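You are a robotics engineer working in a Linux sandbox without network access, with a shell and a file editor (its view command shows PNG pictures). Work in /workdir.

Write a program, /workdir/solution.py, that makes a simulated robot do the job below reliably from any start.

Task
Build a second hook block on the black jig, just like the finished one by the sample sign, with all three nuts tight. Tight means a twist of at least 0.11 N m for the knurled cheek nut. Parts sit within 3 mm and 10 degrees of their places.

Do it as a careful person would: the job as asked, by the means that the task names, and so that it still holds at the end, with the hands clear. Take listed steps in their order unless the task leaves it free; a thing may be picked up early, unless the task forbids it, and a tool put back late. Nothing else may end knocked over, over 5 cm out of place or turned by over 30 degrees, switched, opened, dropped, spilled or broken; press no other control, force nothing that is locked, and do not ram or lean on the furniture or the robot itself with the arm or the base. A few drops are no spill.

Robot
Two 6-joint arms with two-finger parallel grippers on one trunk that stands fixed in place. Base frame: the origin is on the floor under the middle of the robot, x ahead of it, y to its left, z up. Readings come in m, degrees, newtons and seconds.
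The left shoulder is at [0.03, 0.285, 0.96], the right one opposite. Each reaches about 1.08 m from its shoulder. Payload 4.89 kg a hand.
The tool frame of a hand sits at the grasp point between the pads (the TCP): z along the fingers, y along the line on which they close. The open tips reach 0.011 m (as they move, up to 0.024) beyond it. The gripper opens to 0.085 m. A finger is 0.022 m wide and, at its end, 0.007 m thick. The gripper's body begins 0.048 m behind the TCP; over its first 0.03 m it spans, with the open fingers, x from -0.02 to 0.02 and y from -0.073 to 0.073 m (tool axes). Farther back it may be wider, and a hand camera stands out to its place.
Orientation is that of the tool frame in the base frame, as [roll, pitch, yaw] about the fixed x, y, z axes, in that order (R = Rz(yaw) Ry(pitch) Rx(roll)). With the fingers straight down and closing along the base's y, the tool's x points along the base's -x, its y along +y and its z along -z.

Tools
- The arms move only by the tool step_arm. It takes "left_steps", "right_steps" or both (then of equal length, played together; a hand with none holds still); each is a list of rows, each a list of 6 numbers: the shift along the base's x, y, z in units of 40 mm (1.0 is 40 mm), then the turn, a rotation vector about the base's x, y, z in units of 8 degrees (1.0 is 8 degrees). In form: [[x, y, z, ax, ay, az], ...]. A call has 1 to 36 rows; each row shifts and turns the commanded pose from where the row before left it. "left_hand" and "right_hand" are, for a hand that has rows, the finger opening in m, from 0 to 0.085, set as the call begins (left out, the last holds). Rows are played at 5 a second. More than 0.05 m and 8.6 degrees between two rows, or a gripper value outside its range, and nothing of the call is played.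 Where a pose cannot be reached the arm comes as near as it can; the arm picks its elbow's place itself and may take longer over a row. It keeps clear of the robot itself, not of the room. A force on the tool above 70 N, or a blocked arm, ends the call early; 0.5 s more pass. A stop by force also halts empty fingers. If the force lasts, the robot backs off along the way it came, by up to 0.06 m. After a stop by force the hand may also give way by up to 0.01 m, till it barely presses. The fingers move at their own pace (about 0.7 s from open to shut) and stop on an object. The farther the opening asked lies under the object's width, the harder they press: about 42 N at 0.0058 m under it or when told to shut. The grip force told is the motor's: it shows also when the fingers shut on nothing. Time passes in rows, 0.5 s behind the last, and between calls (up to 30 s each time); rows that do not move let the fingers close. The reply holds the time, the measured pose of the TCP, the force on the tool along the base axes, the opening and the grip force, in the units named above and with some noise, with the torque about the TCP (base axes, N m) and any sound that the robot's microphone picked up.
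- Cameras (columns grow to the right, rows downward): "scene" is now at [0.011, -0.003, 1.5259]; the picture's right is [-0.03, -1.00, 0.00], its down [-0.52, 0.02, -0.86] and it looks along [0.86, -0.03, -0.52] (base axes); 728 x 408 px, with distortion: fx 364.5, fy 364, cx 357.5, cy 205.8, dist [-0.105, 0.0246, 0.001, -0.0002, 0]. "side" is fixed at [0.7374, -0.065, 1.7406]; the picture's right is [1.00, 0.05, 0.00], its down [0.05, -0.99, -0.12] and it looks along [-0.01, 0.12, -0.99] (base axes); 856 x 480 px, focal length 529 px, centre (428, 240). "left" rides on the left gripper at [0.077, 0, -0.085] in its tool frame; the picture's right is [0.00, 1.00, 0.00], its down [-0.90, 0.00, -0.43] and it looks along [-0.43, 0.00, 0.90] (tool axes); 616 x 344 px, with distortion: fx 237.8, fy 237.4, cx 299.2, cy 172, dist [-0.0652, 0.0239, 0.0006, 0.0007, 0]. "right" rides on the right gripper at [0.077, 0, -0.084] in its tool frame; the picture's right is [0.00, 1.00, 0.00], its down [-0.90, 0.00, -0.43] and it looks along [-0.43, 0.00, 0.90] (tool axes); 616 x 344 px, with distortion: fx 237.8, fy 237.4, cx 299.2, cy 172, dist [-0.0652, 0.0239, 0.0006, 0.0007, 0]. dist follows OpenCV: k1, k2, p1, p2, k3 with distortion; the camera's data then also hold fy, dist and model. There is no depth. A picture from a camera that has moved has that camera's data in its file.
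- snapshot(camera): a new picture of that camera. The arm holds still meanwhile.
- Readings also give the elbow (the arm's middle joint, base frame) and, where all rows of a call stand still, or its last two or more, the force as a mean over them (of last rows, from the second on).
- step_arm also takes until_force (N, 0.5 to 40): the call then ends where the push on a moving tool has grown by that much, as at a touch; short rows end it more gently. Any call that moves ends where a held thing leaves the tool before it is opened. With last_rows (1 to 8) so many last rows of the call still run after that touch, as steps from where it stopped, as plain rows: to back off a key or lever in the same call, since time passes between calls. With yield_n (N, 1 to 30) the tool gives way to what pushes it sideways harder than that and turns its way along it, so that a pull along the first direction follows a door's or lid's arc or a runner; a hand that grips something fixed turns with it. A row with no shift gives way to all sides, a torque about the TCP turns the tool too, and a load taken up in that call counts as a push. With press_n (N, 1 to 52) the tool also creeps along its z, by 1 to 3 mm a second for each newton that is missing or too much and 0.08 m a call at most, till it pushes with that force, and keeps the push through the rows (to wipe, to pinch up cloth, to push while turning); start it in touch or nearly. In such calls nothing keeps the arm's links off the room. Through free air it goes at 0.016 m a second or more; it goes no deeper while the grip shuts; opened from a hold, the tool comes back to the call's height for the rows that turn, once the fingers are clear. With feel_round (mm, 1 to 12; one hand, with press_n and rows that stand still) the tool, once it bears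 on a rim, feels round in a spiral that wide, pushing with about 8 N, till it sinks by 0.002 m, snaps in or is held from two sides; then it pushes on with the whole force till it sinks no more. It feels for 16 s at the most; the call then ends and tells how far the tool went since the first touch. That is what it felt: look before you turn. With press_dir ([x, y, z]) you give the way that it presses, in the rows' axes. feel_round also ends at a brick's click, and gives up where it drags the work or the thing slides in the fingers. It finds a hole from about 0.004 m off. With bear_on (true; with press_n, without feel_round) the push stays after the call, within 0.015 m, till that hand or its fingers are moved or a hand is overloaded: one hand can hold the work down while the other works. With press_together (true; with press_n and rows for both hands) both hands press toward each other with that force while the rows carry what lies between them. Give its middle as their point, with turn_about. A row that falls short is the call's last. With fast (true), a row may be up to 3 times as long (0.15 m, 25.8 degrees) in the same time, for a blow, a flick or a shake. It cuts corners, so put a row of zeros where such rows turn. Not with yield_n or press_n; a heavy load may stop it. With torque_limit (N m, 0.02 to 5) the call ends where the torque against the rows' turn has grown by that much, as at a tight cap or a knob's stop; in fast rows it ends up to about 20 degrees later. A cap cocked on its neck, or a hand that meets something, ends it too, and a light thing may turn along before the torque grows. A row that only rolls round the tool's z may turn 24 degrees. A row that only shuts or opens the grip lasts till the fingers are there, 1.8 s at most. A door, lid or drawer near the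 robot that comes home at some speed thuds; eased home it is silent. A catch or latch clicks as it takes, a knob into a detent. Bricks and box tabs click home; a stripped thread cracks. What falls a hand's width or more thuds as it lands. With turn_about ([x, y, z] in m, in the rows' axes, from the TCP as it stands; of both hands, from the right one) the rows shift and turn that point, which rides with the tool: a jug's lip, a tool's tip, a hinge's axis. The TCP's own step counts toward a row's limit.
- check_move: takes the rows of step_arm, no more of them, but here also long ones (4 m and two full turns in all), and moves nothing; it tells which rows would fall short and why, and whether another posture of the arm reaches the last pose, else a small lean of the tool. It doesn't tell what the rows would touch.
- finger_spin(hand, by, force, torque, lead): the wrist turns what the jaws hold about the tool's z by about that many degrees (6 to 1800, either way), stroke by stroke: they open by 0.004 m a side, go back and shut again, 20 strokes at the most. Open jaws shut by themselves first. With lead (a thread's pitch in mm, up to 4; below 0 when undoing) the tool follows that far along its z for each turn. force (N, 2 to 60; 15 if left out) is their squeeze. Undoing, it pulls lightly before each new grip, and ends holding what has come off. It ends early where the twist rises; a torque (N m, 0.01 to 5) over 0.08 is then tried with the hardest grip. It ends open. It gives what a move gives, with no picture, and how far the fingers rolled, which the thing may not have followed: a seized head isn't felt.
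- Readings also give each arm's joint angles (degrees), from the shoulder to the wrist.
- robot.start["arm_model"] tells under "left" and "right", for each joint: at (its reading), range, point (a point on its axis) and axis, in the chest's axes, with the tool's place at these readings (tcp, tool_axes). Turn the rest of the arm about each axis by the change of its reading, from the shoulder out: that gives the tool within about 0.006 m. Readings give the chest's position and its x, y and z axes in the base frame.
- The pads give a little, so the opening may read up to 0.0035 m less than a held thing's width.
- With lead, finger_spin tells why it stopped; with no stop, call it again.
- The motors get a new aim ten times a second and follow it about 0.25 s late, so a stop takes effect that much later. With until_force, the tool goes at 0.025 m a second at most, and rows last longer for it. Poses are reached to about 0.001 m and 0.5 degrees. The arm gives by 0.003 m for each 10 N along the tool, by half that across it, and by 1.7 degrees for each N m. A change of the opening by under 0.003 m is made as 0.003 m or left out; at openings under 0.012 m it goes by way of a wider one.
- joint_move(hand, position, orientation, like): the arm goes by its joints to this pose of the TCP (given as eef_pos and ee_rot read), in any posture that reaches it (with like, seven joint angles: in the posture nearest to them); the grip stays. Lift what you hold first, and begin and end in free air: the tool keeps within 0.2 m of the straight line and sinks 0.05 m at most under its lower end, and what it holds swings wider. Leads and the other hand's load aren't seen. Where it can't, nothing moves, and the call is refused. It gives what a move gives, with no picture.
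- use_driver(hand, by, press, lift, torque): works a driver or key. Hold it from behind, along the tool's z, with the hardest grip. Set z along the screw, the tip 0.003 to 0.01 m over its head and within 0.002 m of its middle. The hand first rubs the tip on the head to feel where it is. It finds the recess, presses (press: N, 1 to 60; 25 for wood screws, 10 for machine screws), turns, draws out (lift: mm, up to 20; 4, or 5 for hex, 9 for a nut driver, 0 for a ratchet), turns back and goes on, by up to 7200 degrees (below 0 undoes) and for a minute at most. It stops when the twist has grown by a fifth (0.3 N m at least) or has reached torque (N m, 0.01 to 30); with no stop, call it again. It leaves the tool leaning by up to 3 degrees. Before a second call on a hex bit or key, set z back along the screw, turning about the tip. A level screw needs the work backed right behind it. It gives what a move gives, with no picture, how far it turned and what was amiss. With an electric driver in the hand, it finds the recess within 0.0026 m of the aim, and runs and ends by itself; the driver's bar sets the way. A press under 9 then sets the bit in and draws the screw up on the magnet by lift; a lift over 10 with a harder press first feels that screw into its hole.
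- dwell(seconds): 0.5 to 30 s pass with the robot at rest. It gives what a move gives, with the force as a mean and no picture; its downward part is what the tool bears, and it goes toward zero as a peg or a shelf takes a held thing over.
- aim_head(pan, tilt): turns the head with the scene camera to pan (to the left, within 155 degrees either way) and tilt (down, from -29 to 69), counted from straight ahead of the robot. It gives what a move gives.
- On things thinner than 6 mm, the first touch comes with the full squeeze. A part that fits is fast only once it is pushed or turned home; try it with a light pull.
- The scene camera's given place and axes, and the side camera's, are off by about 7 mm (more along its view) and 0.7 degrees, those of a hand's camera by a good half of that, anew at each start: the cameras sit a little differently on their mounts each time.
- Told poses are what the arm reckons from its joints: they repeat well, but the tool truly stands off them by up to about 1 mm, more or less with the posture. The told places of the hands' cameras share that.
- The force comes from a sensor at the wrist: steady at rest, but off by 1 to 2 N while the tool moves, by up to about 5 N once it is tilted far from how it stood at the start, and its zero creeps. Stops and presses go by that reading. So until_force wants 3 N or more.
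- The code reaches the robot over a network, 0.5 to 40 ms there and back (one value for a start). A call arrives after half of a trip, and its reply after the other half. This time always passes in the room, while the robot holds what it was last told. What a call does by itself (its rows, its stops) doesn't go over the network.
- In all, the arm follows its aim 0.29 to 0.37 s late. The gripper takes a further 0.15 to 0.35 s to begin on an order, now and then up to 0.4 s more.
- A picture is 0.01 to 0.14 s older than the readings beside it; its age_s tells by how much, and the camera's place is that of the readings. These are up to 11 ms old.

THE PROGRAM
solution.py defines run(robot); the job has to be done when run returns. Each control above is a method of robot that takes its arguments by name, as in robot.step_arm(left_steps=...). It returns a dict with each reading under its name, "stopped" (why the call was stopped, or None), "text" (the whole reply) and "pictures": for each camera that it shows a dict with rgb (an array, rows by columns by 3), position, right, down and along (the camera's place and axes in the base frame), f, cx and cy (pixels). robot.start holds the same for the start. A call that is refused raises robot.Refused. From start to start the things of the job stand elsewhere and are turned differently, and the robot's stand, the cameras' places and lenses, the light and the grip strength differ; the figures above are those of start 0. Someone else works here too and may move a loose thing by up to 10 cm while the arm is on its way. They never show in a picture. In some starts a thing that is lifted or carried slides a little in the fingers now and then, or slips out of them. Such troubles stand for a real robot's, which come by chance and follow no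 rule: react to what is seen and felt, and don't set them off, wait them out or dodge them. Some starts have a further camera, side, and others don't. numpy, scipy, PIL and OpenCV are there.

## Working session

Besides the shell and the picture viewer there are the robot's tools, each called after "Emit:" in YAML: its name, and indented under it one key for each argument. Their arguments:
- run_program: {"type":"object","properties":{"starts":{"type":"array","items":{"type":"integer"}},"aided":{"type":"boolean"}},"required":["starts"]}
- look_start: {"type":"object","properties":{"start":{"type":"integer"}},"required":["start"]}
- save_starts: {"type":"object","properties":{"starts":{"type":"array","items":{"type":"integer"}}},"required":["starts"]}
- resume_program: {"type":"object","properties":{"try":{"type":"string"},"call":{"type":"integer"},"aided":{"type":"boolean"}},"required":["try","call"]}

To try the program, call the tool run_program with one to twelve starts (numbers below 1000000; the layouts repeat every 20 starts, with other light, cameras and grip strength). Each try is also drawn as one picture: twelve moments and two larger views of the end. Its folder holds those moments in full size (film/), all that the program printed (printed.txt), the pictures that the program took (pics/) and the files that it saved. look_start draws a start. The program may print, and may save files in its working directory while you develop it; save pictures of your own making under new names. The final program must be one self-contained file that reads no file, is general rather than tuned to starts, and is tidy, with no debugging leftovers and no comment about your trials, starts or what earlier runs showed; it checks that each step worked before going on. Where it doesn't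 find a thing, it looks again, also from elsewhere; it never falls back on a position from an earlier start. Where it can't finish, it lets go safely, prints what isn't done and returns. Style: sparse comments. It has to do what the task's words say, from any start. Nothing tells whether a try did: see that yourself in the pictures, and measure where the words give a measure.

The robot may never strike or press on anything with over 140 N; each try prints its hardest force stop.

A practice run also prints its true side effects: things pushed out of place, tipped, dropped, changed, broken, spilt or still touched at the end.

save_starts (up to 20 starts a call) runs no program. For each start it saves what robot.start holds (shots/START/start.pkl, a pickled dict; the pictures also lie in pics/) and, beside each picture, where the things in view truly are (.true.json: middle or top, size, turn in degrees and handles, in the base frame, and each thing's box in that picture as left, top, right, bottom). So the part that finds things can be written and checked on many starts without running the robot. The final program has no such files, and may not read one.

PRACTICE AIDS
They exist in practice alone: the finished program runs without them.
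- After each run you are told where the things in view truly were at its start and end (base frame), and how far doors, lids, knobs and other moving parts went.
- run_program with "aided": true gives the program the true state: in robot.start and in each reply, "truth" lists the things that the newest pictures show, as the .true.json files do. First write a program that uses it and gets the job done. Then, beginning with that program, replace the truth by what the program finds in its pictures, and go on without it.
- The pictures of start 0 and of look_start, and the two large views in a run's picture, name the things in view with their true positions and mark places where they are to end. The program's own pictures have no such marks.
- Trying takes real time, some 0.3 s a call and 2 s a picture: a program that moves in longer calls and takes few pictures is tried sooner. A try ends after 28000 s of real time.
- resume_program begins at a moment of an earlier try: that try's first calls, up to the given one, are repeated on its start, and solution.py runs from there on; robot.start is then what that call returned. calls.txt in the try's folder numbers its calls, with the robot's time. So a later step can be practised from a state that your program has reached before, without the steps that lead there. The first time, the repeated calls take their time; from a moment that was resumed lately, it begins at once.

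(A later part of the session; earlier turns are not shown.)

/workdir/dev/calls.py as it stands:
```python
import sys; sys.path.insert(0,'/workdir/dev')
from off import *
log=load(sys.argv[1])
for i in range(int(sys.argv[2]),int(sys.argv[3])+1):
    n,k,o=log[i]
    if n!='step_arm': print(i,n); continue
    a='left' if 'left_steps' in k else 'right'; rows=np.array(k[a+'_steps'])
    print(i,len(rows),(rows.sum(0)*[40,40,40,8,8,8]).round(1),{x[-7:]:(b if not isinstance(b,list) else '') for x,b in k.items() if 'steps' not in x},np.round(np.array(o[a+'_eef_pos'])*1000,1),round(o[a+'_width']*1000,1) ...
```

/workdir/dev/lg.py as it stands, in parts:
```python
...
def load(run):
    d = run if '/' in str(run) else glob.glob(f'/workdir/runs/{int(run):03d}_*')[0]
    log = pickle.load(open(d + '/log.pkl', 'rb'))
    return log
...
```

```bash
cd /workdir; cat dev/ex4.py dev/ex5.py; sed -n 240,262p dev/old/p6_job.py; for r in 012_start3 013_start3 014_start3; do echo == $r; cut -c1-330 runs/$r/printed.txt | head -30; [ -f runs/$r/dbg.txt ] && cut -c1-260 runs/$r/dbg.txt | head -60; done
```

```text
def run(robot):
    rig = Rig(robot); arm = rig.right
    def show(tag):
        dbg(tag, arm.tcp, round(arm.yaw,1), arm.width, arm.reading('grip_force'), arm.reading('wrist_force'), arm.reading('wrist_torque')[2], (rig.state.get('stopped') or '')[:80], rig.state['time'])
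    def roll(a, step=24, **o):
        n=int(abs(a)/step+0.999)
        return arm.play([[0,0,0,0,0,a/n/8]]*n+[STILL]*2, **o)
    def nut():
        arm.look(); dbg([(t['name'],t['centre'],t['yaw']) for t in rig.state['truth'] if t['name'] in ('knurled cheek nut','iron assembly jig','front cheek') and t['centre'][0]>0.7])
    roll(130); show('open'); nut()
    arm.jaws(0); arm.play([STILL]*3); show('shut 0')
    for k in range(8):
        roll(-4); show('fine')
    nut()
    arm.jaws(28); show('open')
    r=rig.call('finger_spin', hand='right', by=90, lead=0.8, torque=0.3, force=60); show('spin'); dbg(r['text'][-300:]); nut()
    r=rig.call('finger_spin', hand='right', by=90, lead=0.8, torque=0.14, force=60); show('spin'); dbg(r['text'][-300:]); nut()
def run(robot):
    rig = Rig(robot); arm = rig.right
    tcp = arm.tcp.copy(); first = arm.yaw
    def show(tag, look=True):
        t = arm.twist(2); f = arm.reading('wrist_force'); n = ''
        if look:
            arm.look()
            n = [(x['centre'][2], x['yaw'], x.get('tilt')) for x in rig.state['truth'] if x['name'] in ('knurled cheek nut', 'front cheek') and apart(1000*np.array(x['centre']), tcp) < (20 if 'nut' in x['name'] else 100)]
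        dbg(tag, round(arm.tcp[2], 1), round(arm.yaw - first), round(float(arm.reading('grip_force'))), f, round(t, 3), n)
    show('begin')
    for k in range(26):
        arm.orbit(-12); show('step')
    arm.jaws(28); arm.orbit(first - arm.yaw); arm.home_in(tcp, first, 0); show('open'); arm.jaws(12)
    for k in range(10):
        arm.orbit(-12); show('step')
    arm.jaws(28); arm.move(arm.tcp + 16 * UP); arm.orbit(first - arm.yaw); arm.jaws(12)
    arm.home_in(tcp + 11 * UP, first, 0); show('over')
    arm.sink(10, 4, 1); show('touch')
    for force in (25, 40):
        for k in range(5):
            arm.play([[0, 0, 0, 0, 0, -4 / 8]] * 2 + [STILL] * 2, press_n=force); show('press')
    arm.move(arm.tcp + 20 * UP); show('off')
            arm.home_in(*hold.hand_at(aim, height + 2))
            dbg('over', along, across, (hold.pose()[:3] - goal[:3]) @ arm.axes, wrap(hold.pose()[3] - goal[3]), arm.reading('wrist_force'))
            if not along and not across: arm.look()
            hit = arm.sink(height + 4, 4, 1 if height < 15 else 2)
            height = hold.pose()[2] - goal[2]
            dbg('sunk', hit, (hold.pose()[:3] - goal[:3]) @ arm.axes, arm.reading('wrist_force'))
            arm.look()
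            if height < (8 if kind is CHEEK_NUT else 2.5):
                break
            arm.move(arm.tcp + 2 * UP)
        else:
            raise Trouble('short')
        if False:
            for _ in range(5):
                reply = self.rig.call('finger_spin', hand=arm.name, by=1800, lead=PITCH, torque=TIGHT)
                dbg('spun', reply['stopped'], reply['fingers rolled'], arm.tcp - goal[:3], arm.yaw, arm.lean)
                arm.look()
                if reply['stopped']:
                    break
        else:
            if seat.height == 0:
                arm.move(arm.tcp + 1.5 * UP)
            arm.jaws(kind.width + 8)
== 012_start3
cpu 0.3
[0] start [754.1, -136.4, 832.4] 195.2 19.6 24.2 [-0.3, -0.1, 1.2] [0.07, -0.05, 0.02] stopped in row 11 (right hand): the force on the tool change 321.4
[1] open [754.0, -136.3, 832.4] 195.2 27.6 0.1 [-0.1, 0.0, 0.2] [0.02, -0.05, 0.01]  322.9
[2] back [753.9, -136.5, 832.3] 352.1 27.6 0.1 [-0.3, 0.4, -0.2] [-0.05, -0.06, -0.01]  325.4
[3] shut [753.9, -136.4, 832.3] 352.1 19.6 19.2 [-0.5, 0.3, 0.0] [-0.05, -0.09, -0.01]  326.8
[4] turned [753.8, -135.8, 831.6] 32.1 19.6 19.3 [-0.2, 0.3, 0.3] [-0.01, -0.04, -0.01]  334.0
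[8] shut [754.1, -135.9, 831.2] 351.9 19.6 18.8 [-0.3, 0.2, 0.1] [0.03, 0.01, 0.0]  342.6
[9] turned [754.1, -135.9, 831.8] 31.9 19.6 19.3 [-1.0, 0.6, -0.4] [-0.08, -0.08, 0.0]  348.6
[13] shut [754.3, -136.1, 830.7] 352.1 20.0 18.3 [-0.1, 0.0, -0.3] [0.01, -0.02, -0.02]  357.4
[14] turned [753.9, -136.0, 830.3] 31.9 20.0 18.3 [0.0, 0.2, -0.3] [0.03, -0.02, -0.02]  364.2
[18] shut [754.2, -135.9, 830.1] 351.8 20.0 18.4 [0.2, 0.3, -0.2] [0.0, 0.0, -0.03]  372.8
[19] turned [754.0, -136.2, 830.0] 289.8 20.0 18.5 [-1.0, 0.9, -0.3] [-0.1, -0.15, -0.02] stopped in row 4 (right hand): the torque grew by the amount 374.2
[23] shut [753.9, -136.3, 828.9] 352.0 19.6 19.5 [-0.2, 0.2, 0.7] [-0.03, -0.03, -0.02]  379.7
[24] slow [753.9, -136.3, 828.8] 321.8 19.6 19.4 [-0.4, 0.5, 0.2] [-0.07, -0.06, 0.0]  382.6
[25] slow [753.8, -136.4, 828.7] 292.0 19.6 19.2 [-0.1, 0.9, 0.2] [-0.09, 0.01, 0.01]  385.4
[26] slow [753.8, -136.4, 828.7] 261.9 19.6 19.1 [-0.1, 0.3, -0.2] [-0.03, 0.01, -0.02]  387.5
[27] slow [753.6, -136.3, 828.8] 232.0 19.6 19.3 [0.0, 0.9, 0.0] [-0.05, 0.0, -0.01]  391.3
[28] slow [753.6, -136.3, 828.9] 202.2 19.6 18.9 [-0.3, 0.1, 0.1] [0.05, -0.02, 0.0]  394.2
[29] slow [753.6, -136.2, 829.1] 172.0 19.6 18.3 [-0.3, 0.7, -0.3] [-0.04, -0.06, -0.03]  396.2
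[30] slow [753.7, -136.2, 829.3] 141.8 19.6 18.6 [-0.4, 0.2, 0.1] [0.03, -0.06, -0.03]  399.1
[31] slow [753.8, -136.2, 828.5] 135.1 19.6 19.2 [-0.2, 0.6, 0.0] [-0.04, -0.01, -0.04] stopped in row 3 (right hand): the torque grew by the amount 400.2
[32] fine [753.8, -136.1, 828.6] 133.2 19.6 19.8 [-0.2, 0.9, -0.1] [-0.04, 0.0, 0.03]  401.5
[33] fine [753.8, -136.2, 828.6] 131.4 19.6 19.2 [-0.5, 0.3, 0.1] [0.02, -0.06, 0.0]  402.7
[34] fine [753.8, -136.2, 828.7] 129.3 19.6 19.5 [-0.3, 0.6, -0.1] [-0.04, -0.04, -0.02]  404.0
[35] fine [753.8, -136.2, 828.7] 127.3 19.6 19.5 [-0.4, 0.5, -0.3] [-0.07, -0.03, -0.02]  405.3
[36] fine [753.9, -136.2, 828.8] 125.1 19.6 19.0 [-0.6, 0.4, 0.1] [-0.04, -0.07, -0.01]  406.6
[37] fine [753.9, -136.2, 828.8] 123.4 19.6 18.8 [-0.4, 0.3, 0.1] [0.01, -0.06, 0.0]  407.8
[38] fine [753.9, -136.2, 828.9] 121.4 19.6 19.3 [-0.7, 0.3, -0.3] [0.01, -0.09, 0.01]  409.1
[39] fine [753.9, -136.2, 829.0] 119.2 19.6 19.4 [-0.5, 0.1, 0.2] [0.03, -0.06, 0.03]  410.4
[40] fine [754.0, -136.1, 828.5] 117.1 19.6 19.0 [-0.4, 0.6, -0.1] [-0.01, -0.07, 0.0]  411.6
[41] fine [754.0, -136.1, 828.6] 115.3 19.6 19.4 [-0.2, 0.3, 0.3] [-0.01, -0.04, 0.0]  412.9
[42] fine [754.0, -136.1, 828.6] 113.2 19.6 19.5 [-0.4, 0.3, 0.1] [0.0, -0.04, -0.01]  414.2
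[43] fine [754.0, -136.1, 828.7] 111.1 19.6 19.6 [0.1, 0.5, -0.3] [-0.04, 0.03, 0.0]  415.4
[44] fine [754.1, -136.1, 828.7] 109.3 19.6 19.6 [-0.6, 0.7, 0.3] [-0.07, -0.07, 0.01]  416.7
[45] fine [754.1, -136.1, 828.8] 107.2 19.6 19.7 [-0.7, 0.4, -0.2] [-0.03, -0.09, -0.01]  418.0
[46] fine [754.1, -136.1, 828.9] 105.2 19.6 19.2 [-0.5, 0.7, 0.2] [0.0, -0.05, 0.01]  419.3
[47] fine [754.1, -136.1, 829.0] 103.4 19.6 19.3 [-0.3, 0.3, -0.3] [-0.01, -0.03, -0.01]  420.5
[48] fine [754.1, -135.9, 828.6] 101.4 19.6 19.2 [-0.4, 0.6, 0.1] [0.0, -0.04, 0.0]  421.8
[49] fine [754.1, -135.9, 828.5] 99.3 19.6 19.2 [-0.2, 0.4, -0.3] [0.03, -0.03, -0.02]  423.1
[50] fine [754.1, -136.0, 828.6] 97.2 19.6 19.2 [0.1, 0.3, -0.1] [0.01, 0.03, 0.0]  424.4
[51] fine [754.1, -136.0, 828.6] 95.5 19.6 19.6 [-0.3, 0.8, 0.1] [-0.08, -0.05, 0.0]  425.6
[52] fine [754.1, -135.9, 829.0] 93.2 19.6 19.4 [-0.6, 0.5, -0.2] [-0.01, -0.04, 0.02]  426.9
[53] fine [754.1, -135.9, 828.9] 91.2 19.6 19.1 [-0.9, 0.7, 0.0] [0.0, -0.09, 0.02]  428.2
[54] fine [754.3, -135.7, 828.6] 89.2 19.6 19.4 [-0.1, 0.5, 0.1] [-0.02, -0.01, -0.01]  429.4
[55] fine [754.3, -135.7, 828.7] 87.2 19.6 19.4 [-0.5, 0.7, -0.3] [-0.02, -0.05, -0.01]  430.7
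[56] fine [754.3, -135.7, 828.7] 85.2 19.6 19.3 [-0.2, 0.6, 0.1] [-0.04, 0.0, 0.0]  432.0
[57] fine [754.3, -135.7, 828.7] 83.6 19.6 19.9 [-0.6, 0.8, 0.0] [-0.1, -0.07, 0.01]  433.2
[58] fine [754.3, -135.7, 828.7] 81.5 19.6 19.4 [-0.3, 0.6, 0.1] [-0.07, -0.05, 0.01]  434.5
[59] fine [754.3, -135.7, 828.8] 79.4 19.6 19.6 [-1.0, 0.1, -0.2] [0.0, -0.12, -0.01]  435.8
[60] fine [754.3, -135.8, 828.8] 77.2 19.6 19.4 [-0.5, 0.2, 0.0] [-0.01, -0.08, 0.01]  437.1
[61] fine [754.3, -135.8, 828.8] 75.1 19.6 18.8 [-0.6, 0.5, 0.3] [-0.04, -0.05, 0.01]  438.3
[62] open [754.3, -135.8, 828.8] 75.1 28.0 0.0 [-0.3, 0.1, -0.4] [0.03, -0.06, -0.01]  440.7
== 013_start3
cpu 0.3
[4] turned [753.8, -135.8, 831.6] 32.0 19.6 19.3 [-0.6, 0.3, 0.1] [0.02, -0.08, 0.01]  331.6
[9] turned [754.0, -135.9, 831.0] 31.9 19.6 18.3 [-0.4, 0.0, -0.4] [0.02, -0.07, -0.02]  345.0
[14] turned [753.8, -136.0, 830.3] 32.0 20.0 18.4 [-0.2, 0.3, 0.0] [-0.01, -0.04, -0.02]  358.6
[19] turned [753.9, -136.0, 830.6] 31.8 20.0 18.4 [-0.2, -0.2, -0.2] [0.04, -0.07, 0.01]  372.0
[24] turned [754.0, -136.0, 829.8] 32.0 19.6 18.5 [0.0, 0.4, -0.4] [-0.02, -0.02, -0.03]  385.4
[29] turned [754.2, -136.0, 829.1] 31.8 19.6 19.0 [-0.2, 0.2, -0.3] [0.03, -0.04, -0.03]  399.0
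[33] shut [754.5, -135.9, 827.8] 352.0 20.0 24.8 [0.0, 0.5, -0.2] [-0.06, -0.01, -0.02]  408.3
[34] still [754.5, -135.9, 827.8] 352.0 20.0 24.8 [0.0, 0.2, 0.1] [-0.01, -0.02, -0.01]  410.1
[35] still [754.5, -135.9, 827.8] 352.0 20.0 24.5 [-0.4, 0.7, 0.1] [-0.1, -0.07, -0.03]  412.0
[36] still [754.5, -135.9, 827.8] 352.0 20.0 25.1 [-0.2, 0.6, 0.2] [-0.06, -0.04, -0.03]  413.9
[37] still [754.5, -135.9, 827.8] 352.0 20.0 25.0 [-0.2, 0.3, 0.4] [-0.04, -0.04, -0.02]  415.8
[38] still [754.5, -135.9, 827.8] 352.0 20.0 25.3 [0.2, 0.3, 0.4] [-0.02, 0.01, -0.02]  417.6
[39] still [754.5, -135.9, 827.8] 352.0 20.0 24.8 [-0.2, 0.1, 0.0] [-0.01, -0.04, -0.03]  419.5
[40] dwell [754.5, -135.9, 827.8] 352.0 20.0 24.9 [0.1, 0.4, -0.1] [-0.06, 0.0, -0.03]  421.5
[41] dwell [754.5, -136.0, 827.8] 352.0 20.0 24.8 [0.0, 0.2, 0.2] [-0.02, -0.01, -0.03]  423.5
[42] dwell [754.5, -136.0, 827.8] 352.0 20.0 25.1 [0.0, 0.2, 0.3] [-0.01, 0.0, -0.02]  425.5
[44] slow [754.0, -136.3, 827.6] 242.0 20.0 25.1 [-1.0, 0.5, 0.2] [-0.01, -0.09, 0.0]  429.8
[45] slow [753.7, -136.3, 827.6] 232.1 20.0 25.0 [-0.4, 0.8, -0.1] [-0.07, 0.05, 0.01]  431.0
[46] slow [754.0, -136.4, 827.8] 221.8 20.0 24.5 [-0.4, 0.5, 0.2] [-0.03, 0.01, -0.01]  432.3
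[47] slow [753.9, -136.4, 827.8] 211.9 20.0 24.7 [-0.7, 0.6, 0.2] [-0.04, -0.02, -0.01]  433.6
[48] slow [753.9, -136.3, 827.9] 201.8 20.0 24.8 [-0.1, 0.3, -0.4] [0.0, 0.01, -0.01]  434.8
[49] slow [753.9, -136.2, 828.0] 192.0 20.0 25.1 [-0.7, 0.6, -0.1] [0.01, -0.06, -0.02]  436.1
[50] slow [753.9, -136.1, 828.1] 181.9 20.0 24.6 [-0.7, 0.7, 0.1] [0.0, -0.07, -0.01]  437.4
[51] slow [753.9, -136.1, 828.1] 172.0 20.0 24.6 [-0.2, 0.6, -0.2] [-0.02, 0.01, -0.01]  438.7
[52] slow [753.9, -136.1, 828.4] 162.2 20.0 24.4 [-0.6, 0.8, -0.3] [-0.04, -0.08, 0.01]  439.9
[53] slow [753.9, -136.0, 828.5] 152.0 20.0 24.9 [-0.8, 0.7, 0.1] [-0.02, -0.09, -0.01]  441.2
[54] slow [753.8, -135.9, 828.6] 142.0 20.0 24.9 [-0.8, 0.6, -0.1] [0.0, -0.06, -0.01]  442.5
[55] slow [754.4, -135.8, 828.0] 132.0 19.6 24.9 [0.1, 0.7, 0.0] [-0.05, -0.06, 0.02]  443.7
[56] slow [754.5, -135.6, 828.0] 122.3 19.6 24.5 [-0.2, 0.6, -0.4] [-0.03, -0.06, 0.06]  445.0
[57] slow [754.4, -135.6, 828.2] 112.1 19.6 25.2 [-0.5, 0.4, -0.3] [-0.05, 0.05, 0.11]  446.3
[58] fine [754.4, -135.7, 828.2] 108.1 19.6 24.4 [-0.3, 0.4, -0.4] [-0.07, -0.05, 0.13]  447.6
[59] fine [754.5, -135.6, 828.2] 104.3 19.6 25.5 [-0.5, 0.4, 0.2] [-0.01, -0.08, 0.12]  448.8
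[60] fine [754.5, -135.7, 828.3] 100.2 20.0 25.0 [-0.6, 0.3, -0.2] [-0.03, -0.07, 0.13]  450.1
[61] fine [754.5, -135.6, 828.5] 96.2 20.0 24.4 [-0.1, 0.5, -0.5] [-0.03, -0.03, 0.12]  451.4
[62] fine [754.5, -135.8, 828.7] 92.2 20.0 24.8 [-0.5, 0.4, -0.5] [-0.05, -0.05, 0.07]  452.6
[63] fine [754.5, -135.7, 828.3] 88.3 19.6 25.0 [-0.4, 0.8, 0.0] [-0.04, 0.01, 0.08]  453.9
[64] fine [754.5, -135.7, 828.4] 84.3 19.6 25.0 [-0.5, 0.5, -0.1] [-0.07, -0.06, 0.16]  455.2
[65] fine [754.5, -135.7, 828.5] 80.2 20.0 25.0 [-0.2, 0.7, -0.4] [-0.05, -0.03, 0.16]  456.4
[66] fine [754.5, -135.7, 828.6] 76.4 20.0 25.3 [-0.7, 1.0, -0.1] [-0.12, -0.09, 0.13]  457.7
[67] fine [754.5, -135.7, 828.6] 72.1 20.0 24.4 [-0.3, 1.2, 0.0] [-0.11, -0.04, 0.09]  459.9
[68] fine [754.2, -135.6, 828.5] 68.1 20.0 25.0 [-1.3, 0.5, -0.3] [-0.03, -0.03, 0.06]  461.2
[69] fine [754.2, -135.6, 828.5] 63.9 19.6 24.5 [-0.7, 0.5, -0.5] [-0.03, -0.05, 0.06]  462.4
[70] open [754.2, -135.6, 828.4] 63.9 28.0 0.1 [-0.5, 0.2, -0.3] [-0.01, -0.08, -0.01]  463.9
== 014_start3
cpu 0.2
[1] open [754.4, -135.8, 827.5] 193.8 28.0 0.1 [-0.4, 0.3, 0.1] -0.01  466.2
[2] [('front cheek', [0.753, -0.138, 0.801], -136.0), ('knurled cheek nut', [0.754, -0.136, 0.808], 141.0), ('iron assembly jig', [0.752, -0.138, 0.769], -135.0)]
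[4] shut 0 [754.4, -135.8, 827.5] 193.8 19.6 24.3 [-0.3, 1.1, -0.5] -0.04  469.0
[5] fine [754.3, -135.6, 827.5] 190.3 20.0 24.5 [-0.4, 0.7, 0.2] 0.12  470.2
[6] fine [754.0, -136.0, 827.6] 186.3 20.0 24.8 [-1.2, 2.7, -0.1] 0.12  471.5
[7] fine [753.9, -135.8, 827.6] 182.3 20.0 24.8 [-0.5, 1.5, -0.3] 0.09  472.8
[8] fine [753.9, -135.7, 827.5] 178.0 19.6 25.2 [0.2, 0.4, 0.0] 0.12  474.1
[9] fine [753.9, -135.7, 827.5] 174.3 19.6 24.3 [-0.1, 0.2, -0.2] 0.14  475.3
[10] fine [753.9, -135.7, 827.5] 170.5 19.6 25.1 [-0.3, 0.4, -0.2] 0.16  476.6
[11] fine [754.0, -135.7, 827.5] 166.2 20.0 25.1 [0.0, 0.2, -0.2] 0.16  477.9
[12] fine [753.9, -135.9, 827.8] 162.1 20.0 25.1 [0.0, 3.2, 0.1] 0.12  479.1
[13] [('front cheek', [0.753, -0.138, 0.802], -136.0), ('knurled cheek nut', [0.754, -0.137, 0.808], 141.0), ('iron assembly jig', [0.752, -0.138, 0.769], -135.0)]
[14] open [754.1, -136.3, 827.9] 162.1 28.0 0.0 [-0.4, 0.5, -0.2] -0.01  480.6
[15] spin [754.3, -136.5, 827.8] 72.2 31.2 0.0 [-0.6, 0.6, -0.1] 0.0  489.9
[15] width: 0.0312
right_grip_force: 0.0
right_joint angles: [12.1, 44.3, 0.0, 75.4, 120.0, 90.4, 119.9]
right_elbow: [0.349, -0.3511, 1.2639]
chest position: [0.0, 0.0001, 0.9598]
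chest axes: [[1.0, 0.0, 0.0], [0.0, 1.0, 0.0], [0.0, 0.0, 1.0]]
head pan, tilt: [-4.7, 47.8]
fingers rolled: 90.0
strokes: 2
[16] [('front cheek', [0.753, -0.138, 0.801], -136.0), ('knurled cheek nut', [0.754, -0.137, 0.808], 141.0), ('iron assembly jig', [0.752, -0.138, 0.769], -135.0)]
[17] spin [754.2, -136.4, 827.6] 55.5 30.8 0.1 [-0.2, 0.5, -0.5] -0.01 the twist at the wrist rose to the torque asked for 504.5
[17] , 44.4, 0.0, 75.3, 119.7, 90.1, 136.5]
right_elbow: [0.3491, -0.3519, 1.2641]
chest position: [0.0, 0.0001, 0.9598]
chest axes: [[1.0, 0.0, 0.0], [0.0, 1.0, 0.0], [0.0, 0.0, 1.0]]
head pan, tilt: [-4.7, 47.8]
fingers rolled: 0.0
strokes: 2
stopped: the twist at the wrist rose to the torque asked for
[18] [('front cheek', [0.753, -0.138, 0.801], -134.0), ('knurled cheek nut', [0.754, -0.137, 0.808], 143.0), ('iron assembly jig', [0.752, -0.138, 0.769], -135.0)]
```

```bash
cd /workdir; grep -n "TROUBLE" runs/019_start74/dbg.txt | cut -c1-200 | head; python3 dev/calls.py runs/019_start64 478 497; echo; n=$(grep -m1 "TROUBLE" runs/019_start74/dbg.txt | sed 's/\[\([0-9]*\)\].*/\1/'); python3 dev/calls.py runs/019_start74 $((n-8)) $((n+3))
```

```text
60:[121] !!! TROUBLE stopped in row 6 (left hand): the held thing left the tool; the commanded pose is now the measured one [889.0, 66.9, 845.5] 9.6
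131:[287] !!! TROUBLE stopped in row 4 (left hand): the held thing left the tool; the commanded pose is now the measured one [718.3, -31.1, 836.8] 12.2
142:[316] !!! TROUBLE stopped in row 4 (left hand): the held thing left the tool; the commanded pose is now the measured one [718.4, -29.9, 836.7] 12.2
154:[348] !!! TROUBLE stopped in row 4 (left hand): the held thing left the tool; the commanded pose is now the measured one [718.8, -30.9, 836.9] 12.2
227:[569] !!! TROUBLE stopped in row 4 (left hand): the held thing left the tool; the commanded pose is now the measured one [680.5, -67.8, 836.0] 12.2
248:[623] !!! TROUBLE stopped in row 4 (left hand): the held thing left the tool; the commanded pose is now the measured one [720.0, -30.3, 836.8] 12.2
257:[648] !!! TROUBLE stopped in row 4 (left hand): the held thing left the tool; the commanded pose is now the measured one [718.9, -30.1, 837.3] 12.2
268:[675] !!! TROUBLE stopped in row 4 (left hand): the held thing left the tool; the commanded pose is now the measured one [719.6, -29.9, 836.9] 12.2
278:[704] !!! TROUBLE stopped in row 4 (left hand): the held thing left the tool; the commanded pose is now the measured one [719.7, -30.6, 836.6] 12.2
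289:[733] !!! TROUBLE stopped in row 4 (left hand): the held thing left the tool; the commanded pose is now the measured one [720.4, -29.8, 837.0] 12.2
478 24 [-50.9  24.1  -2.4  -0.3   0.1 159.8] {'ft_hand': 0.012} [717.4 -32.9 849.7] 11.8 0.0 [0.4, -0.6, -0.1] 0.0 
479 4 [-0.3 -0.7 -4.2 -0.2  0.1  0.1] {'l_force': 5} [716.5 -33.9 845.9] 11.8 0.0 [0.0, -0.2, 0.5] 0.01 
480 1 [0. 0. 0. 0. 0. 0.] {} [716.5 -33.9 845.9] 11.8 0.0 [0.2, -0.3, 0.3] 0.01 
481 1 [0. 0. 0. 0. 0. 0.] {} [716.5 -33.9 845.9] 11.8 0.1 [0.0, -0.3, 0.4] 0.01 
482 1 [0. 0. 0. 0. 0. 0.] {} [716.5 -33.9 845.9] 11.8 0.1 [0.1, -0.5, 0.3] 0.02 
483 15 [  0.   0. -14.   0.   0.   0.] {'l_force': 4} [716.7 -33.9 837. ] 11.8 0.1 [-0.2, -0.4, 0.8] 0.02 stopped in row 14 (left hand): the force on the to
484 3 [ 0.   0.  -0.   0.   0.  -7.5] {'press_n': 24, 'ess_dir': ''} [717.4 -34.  836.7] 12.2 1.2 [-4.8, 2.7, 23.0] 0.05 
485 3 [ 0.   0.  -0.   0.   0.  -7.5] {'press_n': np.int64(24), 'ess_dir': ''} [717.9 -34.5 836.6] 12.5 2.1 [-5.2, 1.5, 24.9] 0.16 
486 1 [0. 0. 0. 0. 0. 0.] {} [717.9 -34.5 836.6] 12.5 2.0 [-4.9, 1.6, 24.7] 0.17 
487 1 [0. 0. 0. 0. 0. 0.] {} [717.9 -34.5 836.6] 12.5 2.1 [-5.0, 1.6, 24.8] 0.16 
488 3 [ 0.   0.  -0.   0.   0.  -7.5] {'press_n': np.int64(26), 'ess_dir': ''} [717.4 -34.9 836.8] 12.5 1.7 [-3.1, -0.2, 26.0] 0.21 
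489 1 [0. 0. 0. 0. 0. 0.] {} [717.4 -34.9 836.8] 12.5 1.8 [-3.1, -0.2, 26.0] 0.21 
490 1 [0. 0. 0. 0. 0. 0.] {} [717.4 -34.9 836.8] 12.5 0.5 [-3.1, -0.2, 25.9] 0.2 
491 3 [ 0.   0.  -0.   0.   0.  -7.5] {'press_n': np.int64(28), 'ess_dir': ''} [717.3 -35.4 836.8] 12.2 1.8 [-3.1, -0.4, 27.8] 0.18 
492 1 [0. 0. 0. 0. 0. 0.] {} [717.4 -35.4 836.8] 12.2 0.9 [-3.2, -0.1, 28.1] 0.17 
493 1 [0. 0. 0. 0. 0. 0.] {} [717.4 -35.4 836.8] 12.2 1.9 [-3.1, -0.3, 27.9] 0.16 
494 3 [ 0.   0.  -0.   0.   0.  -7.5] {'press_n': np.int64(30), 'ess_dir': ''} [717.4 -35.8 836.7] 12.5 1.7 [-3.7, -2.8, 29.8] 0.15 
495 3 [ 0.   0.  -0.   0.   0.  -7.5] {'press_n': np.int64(32), 'ess_dir': ''} [718.6 -36.  835.9] 14.1 3.1 [-1.0, -2.4, 29.8] 0.04 
496 3 [ 0.   0.  -0.   0.   0.  -7.5] {'press_n': np.int64(32), 'ess_dir': ''} [719.5 -35.8 836.7] 10.3 0.1 [2.3, 0.2, 3.5] 0.02 stopped in row 3 (left hand): the held thing left 
497 snapshot

113 3 [ -2.3 -10.6   0.8   0.    0.1  -0.3] {} [888.8  68.1 847.7] 32.0 0.2 [0.3, 0.9, 1.0] 0.0 
114 14 [ -0.2  -0.5 -58.5   0.1   0.2   0.2] {'l_force': 5} [888.6  68.4 788.8] 31.7 0.0 [-0.2, 0.6, 0.1] 0.01 
115 3 [ 0. -1.  0.  0.  0.  0.] {} [888.5  67.1 788.7] 32.0 0.0 [0.2, 0.8, 0.3] 0.01 
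116 snapshot
117 17 [  0.   0. -16.   0.   0.   0.] {'l_force': 3} [888.6  67.2 783.1] 32.0 0.1 [0.5, 0.4, 1.0] 0.01 stopped in row 10 (left hand): the force on the to
118 3 [ 0.   0.   1.6  0.  -0.  -0. ] {} [888.6  67.1 784.7] 32.0 0.0 [0.0, 0.4, 0.1] 0.01 
119 2 [0. 0. 0. 0. 0. 0.] {'ft_hand': 0.01} [888.7  67.1 784.7] 17.9 16.2 [0.4, 0.8, 0.5] 0.0 
120 snapshot
121 7 [-0.1 -0.  62.   0.  -0.3  0. ] {} [889.   66.9 845.5] 9.6 0.1 [0.0, 0.5, 0.1] -0.01 stopped in row 6 (left hand): the held thing left 
122 snapshot
123 17 [-459.   313.1  174.5    0.     0.3   16.7] {} [ 429.4  380.2 1019.5] 9.6 0.0 [0.4, -0.1, -0.3] 0.0 
124 16 [ 334.5  364.5 -168.9    0.    -0.1   20.4] {'ht_hand': 0.085} [763.7 -15.8 850.6] 84.8 0.1 [-0.3, -0.6, -0.8] 0.0 
```

```bash
cd /workdir; python3 - <<'E'
import sys; sys.path.insert(0,'dev')
from lg import *
import collections
c=collections.Counter()
for d in sorted(glob.glob('runs/019*')):
    log=load(d)
    for n,k,o in log:
        if o.get('stopped'):
            import re
            c[re.sub(r'[\d.]+','#',o['stopped']).replace('left hand','H').replace('right hand','H')+' | '+','.join(sorted(x for x in k if 'steps' not in x and 'hand' not in x))]+=1
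for a,b in c.most_common(): print(b,a)
E
```

```text
337 stopped in row # (H): the force on the tool changed by as much as was asked; the commanded pose now lies on the row's line, as far along as the tool got | until_force
31 stopped in row # (H): the held thing left the tool; the commanded pose is now the measured one | 
26 stopped in row # (H): the held thing left the tool; the commanded pose is now the measured one | press_dir,press_n
25 stopped in row # (H): the torque grew by the amount asked; the commanded pose is now the measured one | torque_limit
```

```bash
cd /workdir; cat /tmp/slips.py; python3 /tmp/slips.py 015 016 019 2>&1 | cut -c1-220 | head -40; grep -n -A14 "=== plan front cheek" runs/019_start76/dbg.txt | cut -c1-200 | head -60
```

```text
import sys,glob; sys.path.insert(0,'/workdir/dev')
from lg import *
for d in sorted(sum([glob.glob(f'/workdir/runs/{a}*') for a in sys.argv[1:]],[])):
    try: log=load(d)
    except Exception as e: continue
    grip=None; carries=0
    for i,(n,k,o) in enumerate(log):
        if n!='step_arm': continue
        a='left' if 'left_steps' in k else 'right'
        if o[a+'_grip_force']>5 and grip is None: grip=(i,o['time'],np.array(o[a+'_eef_pos'])*1000,o[a+'_width']*1000)
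        if o['stopped'] and 'left the tool' in o['stopped'] and grip:
            p=np.array(o[a+'_eef_pos'])*1000
            print(d[-11:],i,'calls',i-grip[0],'dt',round(o['time']-grip[1],1),'w',round(grip[3]),'moved',np.round(p-grip[2]),'at',np.round(p),o['stopped'][:18], [l for l in o['text'].split('\n') if 'sound' in l or 'hear' in l])
        if o[a+'_grip_force']<5: grip=None
015_start20 7646 calls 78 dt 100.0 w 20 moved [-8. 10.  0.] at [ 870. -106.  828.] stopped in row 6 ( []
015_start21 143 calls 3 dt 3.4 w 50 moved [ -11. -118.   62.] at [930. 130. 849.] stopped in row 4 ( []
015_start26 492 calls 35 dt 42.1 w 20 moved [-3.  9.  2.] at [ 676. -130.  829.] stopped in row 1 ( []
015_start31 173 calls 2 dt 2.0 w 20 moved [-0. -0. 62.] at [492.  -8. 847.] stopped in row 7 ( []
015_start31 1395 calls 3 dt 3.5 w 20 moved [145. -59.  61.] at [674.  38. 846.] stopped in row 5 ( []
016_start42 265 calls 2 dt 1.6 w 20 moved [ 0.  0. 62.] at [646. -16. 847.] stopped in row 7 ( []
016_start43 346 calls 7 dt 11.0 w 20 moved [15.  5. 62.] at [ 584. -194.  848.] stopped in row 16  []
019_start60 265 calls 1 dt 1.0 w 24 moved [1. 0. 2.] at [881. -66. 837.] stopped in row 3 ( []
019_start60 664 calls 1 dt 1.2 w 9 moved [ 0. -0.  0.] at [891. -14. 838.] stopped in row 3 ( []
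019_start61 390 calls 1 dt 1.2 w 13 moved [1. 1. 1.] at [935. -11. 839.] stopped in row 3 ( []
019_start61 497 calls 14 dt 15.9 w 13 moved [ 4.  1. -2.] at [936. -12. 836.] stopped in row 1 ( []
019_start64 513 calls 1 dt 1.1 w 11 moved [-1. -0.  0.] at [716. -35. 837.] stopped in row 3 ( []
019_start64 578 calls 1 dt 0.8 w 12 moved [1. 0. 0.] at [717. -36. 837.] stopped in row 1 ( []
019_start68 257 calls 2 dt 2.1 w 20 moved [-0. -0. 62.] at [ 692. -174.  847.] stopped in row 7 ( []
019_start74 121 calls 2 dt 1.5 w 18 moved [ 0. -0. 61.] at [889.  67. 846.] stopped in row 6 ( []
019_start75 267 calls 1 dt 1.0 w 10 moved [0. 0. 0.] at [683.   1. 836.] stopped in row 3 ( []
019_start75 534 calls 1 dt 1.1 w 9 moved [ 1. -0.  0.] at [685.   2. 836.] stopped in row 3 ( []
019_start75 585 calls 1 dt 1.1 w 9 moved [ 1.  0. -0.] at [718.  33. 836.] stopped in row 3 ( []
019_start75 608 calls 1 dt 1.0 w 9 moved [-0. -0.  0.] at [717.  33. 836.] stopped in row 3 ( []
019_start75 639 calls 1 dt 0.9 w 28 moved [0. 0. 3.] at [718.  33. 835.] stopped in row 3 ( []
019_start76 168 calls 2 dt 1.5 w 35 moved [ 0.  0. 53.] at [692.  32. 841.] stopped in row 6 ( []
019_start77 255 calls 1 dt 1.0 w 9 moved [ 1. -1.  0.] at [684.  72. 837.] stopped in row 3 ( []
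019_start77 271 calls 1 dt 1.1 w 10 moved [-0. -0.  0.] at [685.  71. 837.] stopped in row 3 ( []
019_start77 302 calls 4 dt 4.8 w 10 moved [ 2. -0. -0.] at [685.  70. 837.] stopped in row 3 ( []
019_start77 593 calls 3 dt 3.3 w 18 moved [-1.  1.  2.] at [719. 107. 836.] stopped in row 2 ( []
019_start80 246 calls 1 dt 1.0 w 9 moved [ 1. -1.  0.] at [882. -66. 836.] stopped in row 3 ( []
019_start81 387 calls 1 dt 1.0 w 16 moved [-1.  2.  1.] at [932.  -8. 839.] stopped in row 3 ( []
019_start81 406 calls 4 dt 4.8 w 14 moved [0. 2. 1.] at [933.  -9. 840.] stopped in row 3 ( []
019_start81 484 calls 3 dt 4.3 w 16 moved [-1.  3.  1.] at [934.  -9. 836.] stopped in row 4 ( []
019_start81 504 calls 1 dt 1.1 w 11 moved [0. 0. 0.] at [932. -11. 839.] stopped in row 3 ( []
019_start81 531 calls 3 dt 4.0 w 11 moved [ 2.  2. -0.] at [938.  -8. 838.] stopped in row 3 ( []
78:[156] === plan front cheek 4.89 right (np.float64(241.14654358485086), 0) -15.88
79-[159] found front cheek 0.65 [690.45, 29.77, 769.05, 241.23] 0.84 eye [13.64, -0.65, -153.86]
80-[163] close [-0.56, 0.32, 0.0] 0.73
81-[164] touch 759.96 760.05
82-[167] gripped 35.2 21.7 top [3.1, 0.53, 18.35] held [2.75, 0.37, 18.35] -0.06 0.66
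83-[168] !!! TROUBLE stopped in row 6 (right hand): the held thing left the tool; the commanded pose is now the measured one [692.4, 32.4, 840.6] 25.6
84-[171] jig 0.59 [752.36, -68.74, 776.05, 225.53] 0.62
85-[188] seen front cheek [709.95, 35.04, 769.05, 204.98] 0.63
86-[188] seen nut [612.29, -99.65, 760.05, 0.0] 0.88
87-[188] seen nut [523.28, -132.23, 760.05, 0.0] 0.86
88-[188] seen nut [579.34, -70.47, 760.05, 0.0] 0.75
89-[188] !!! TROUBLE the front cheek is out of reach [872.8, 158.1, 906.7] 85.2
90-[192] jig 0.58 [752.29, -68.65, 776.05, 225.53] 0.62
91-[209] seen front cheek [710.83, 35.12, 769.05, 204.36] 0.59
92-[209] seen nut [523.43, -131.63, 760.05, 0.0] 0.9
--
109:[257] === plan front cheek 40.35 right (np.float64(204.92115481290213), 24) 20.64
110-[260] found front cheek 0.5 [709.74, 35.23, 769.05, 204.98] 0.43 eye [11.97, -0.25, -137.74]
111-[263] close [-0.25, 0.53, 0.11] 0.36
112-[264] touch 767.04 760.05
113-[264] !!! TROUBLE the bench was not felt where it was seen [711.4, 35.6, 791.3] 49.2
114-[268] jig 0.58 [752.17, -68.53, 776.05, 225.6] 0.65
115-[285] seen nut [523.65, -131.86, 760.05, 0.0] 0.9
116-[285] seen nut [612.68, -99.91, 760.05, 0.0] 0.87
117-[285] seen nut [579.85, -70.69, 760.05, 0.0] 0.84
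118-[288] seated? front cheek 0 [1.24, -0.36, 0.0, 0.24] 0.19 False
119-[290] seated? front cheek 60 [0.06, 0.69, 0.0, -0.21] 0.2 False
120-[292] seated? front cheek -60 [-0.93, 0.52, 0.0, 0.43] 0.19 False
121-[292] !!! TROUBLE the front cheek was not found [789.6, -103.3, 851.6] 85.2
122-[295] jig 0.59 [752.29, -68.44, 776.05, 225.53] 0.64
123-[312] seen nut [579.73, -70.29, 760.05, 0.0] 0.92
```

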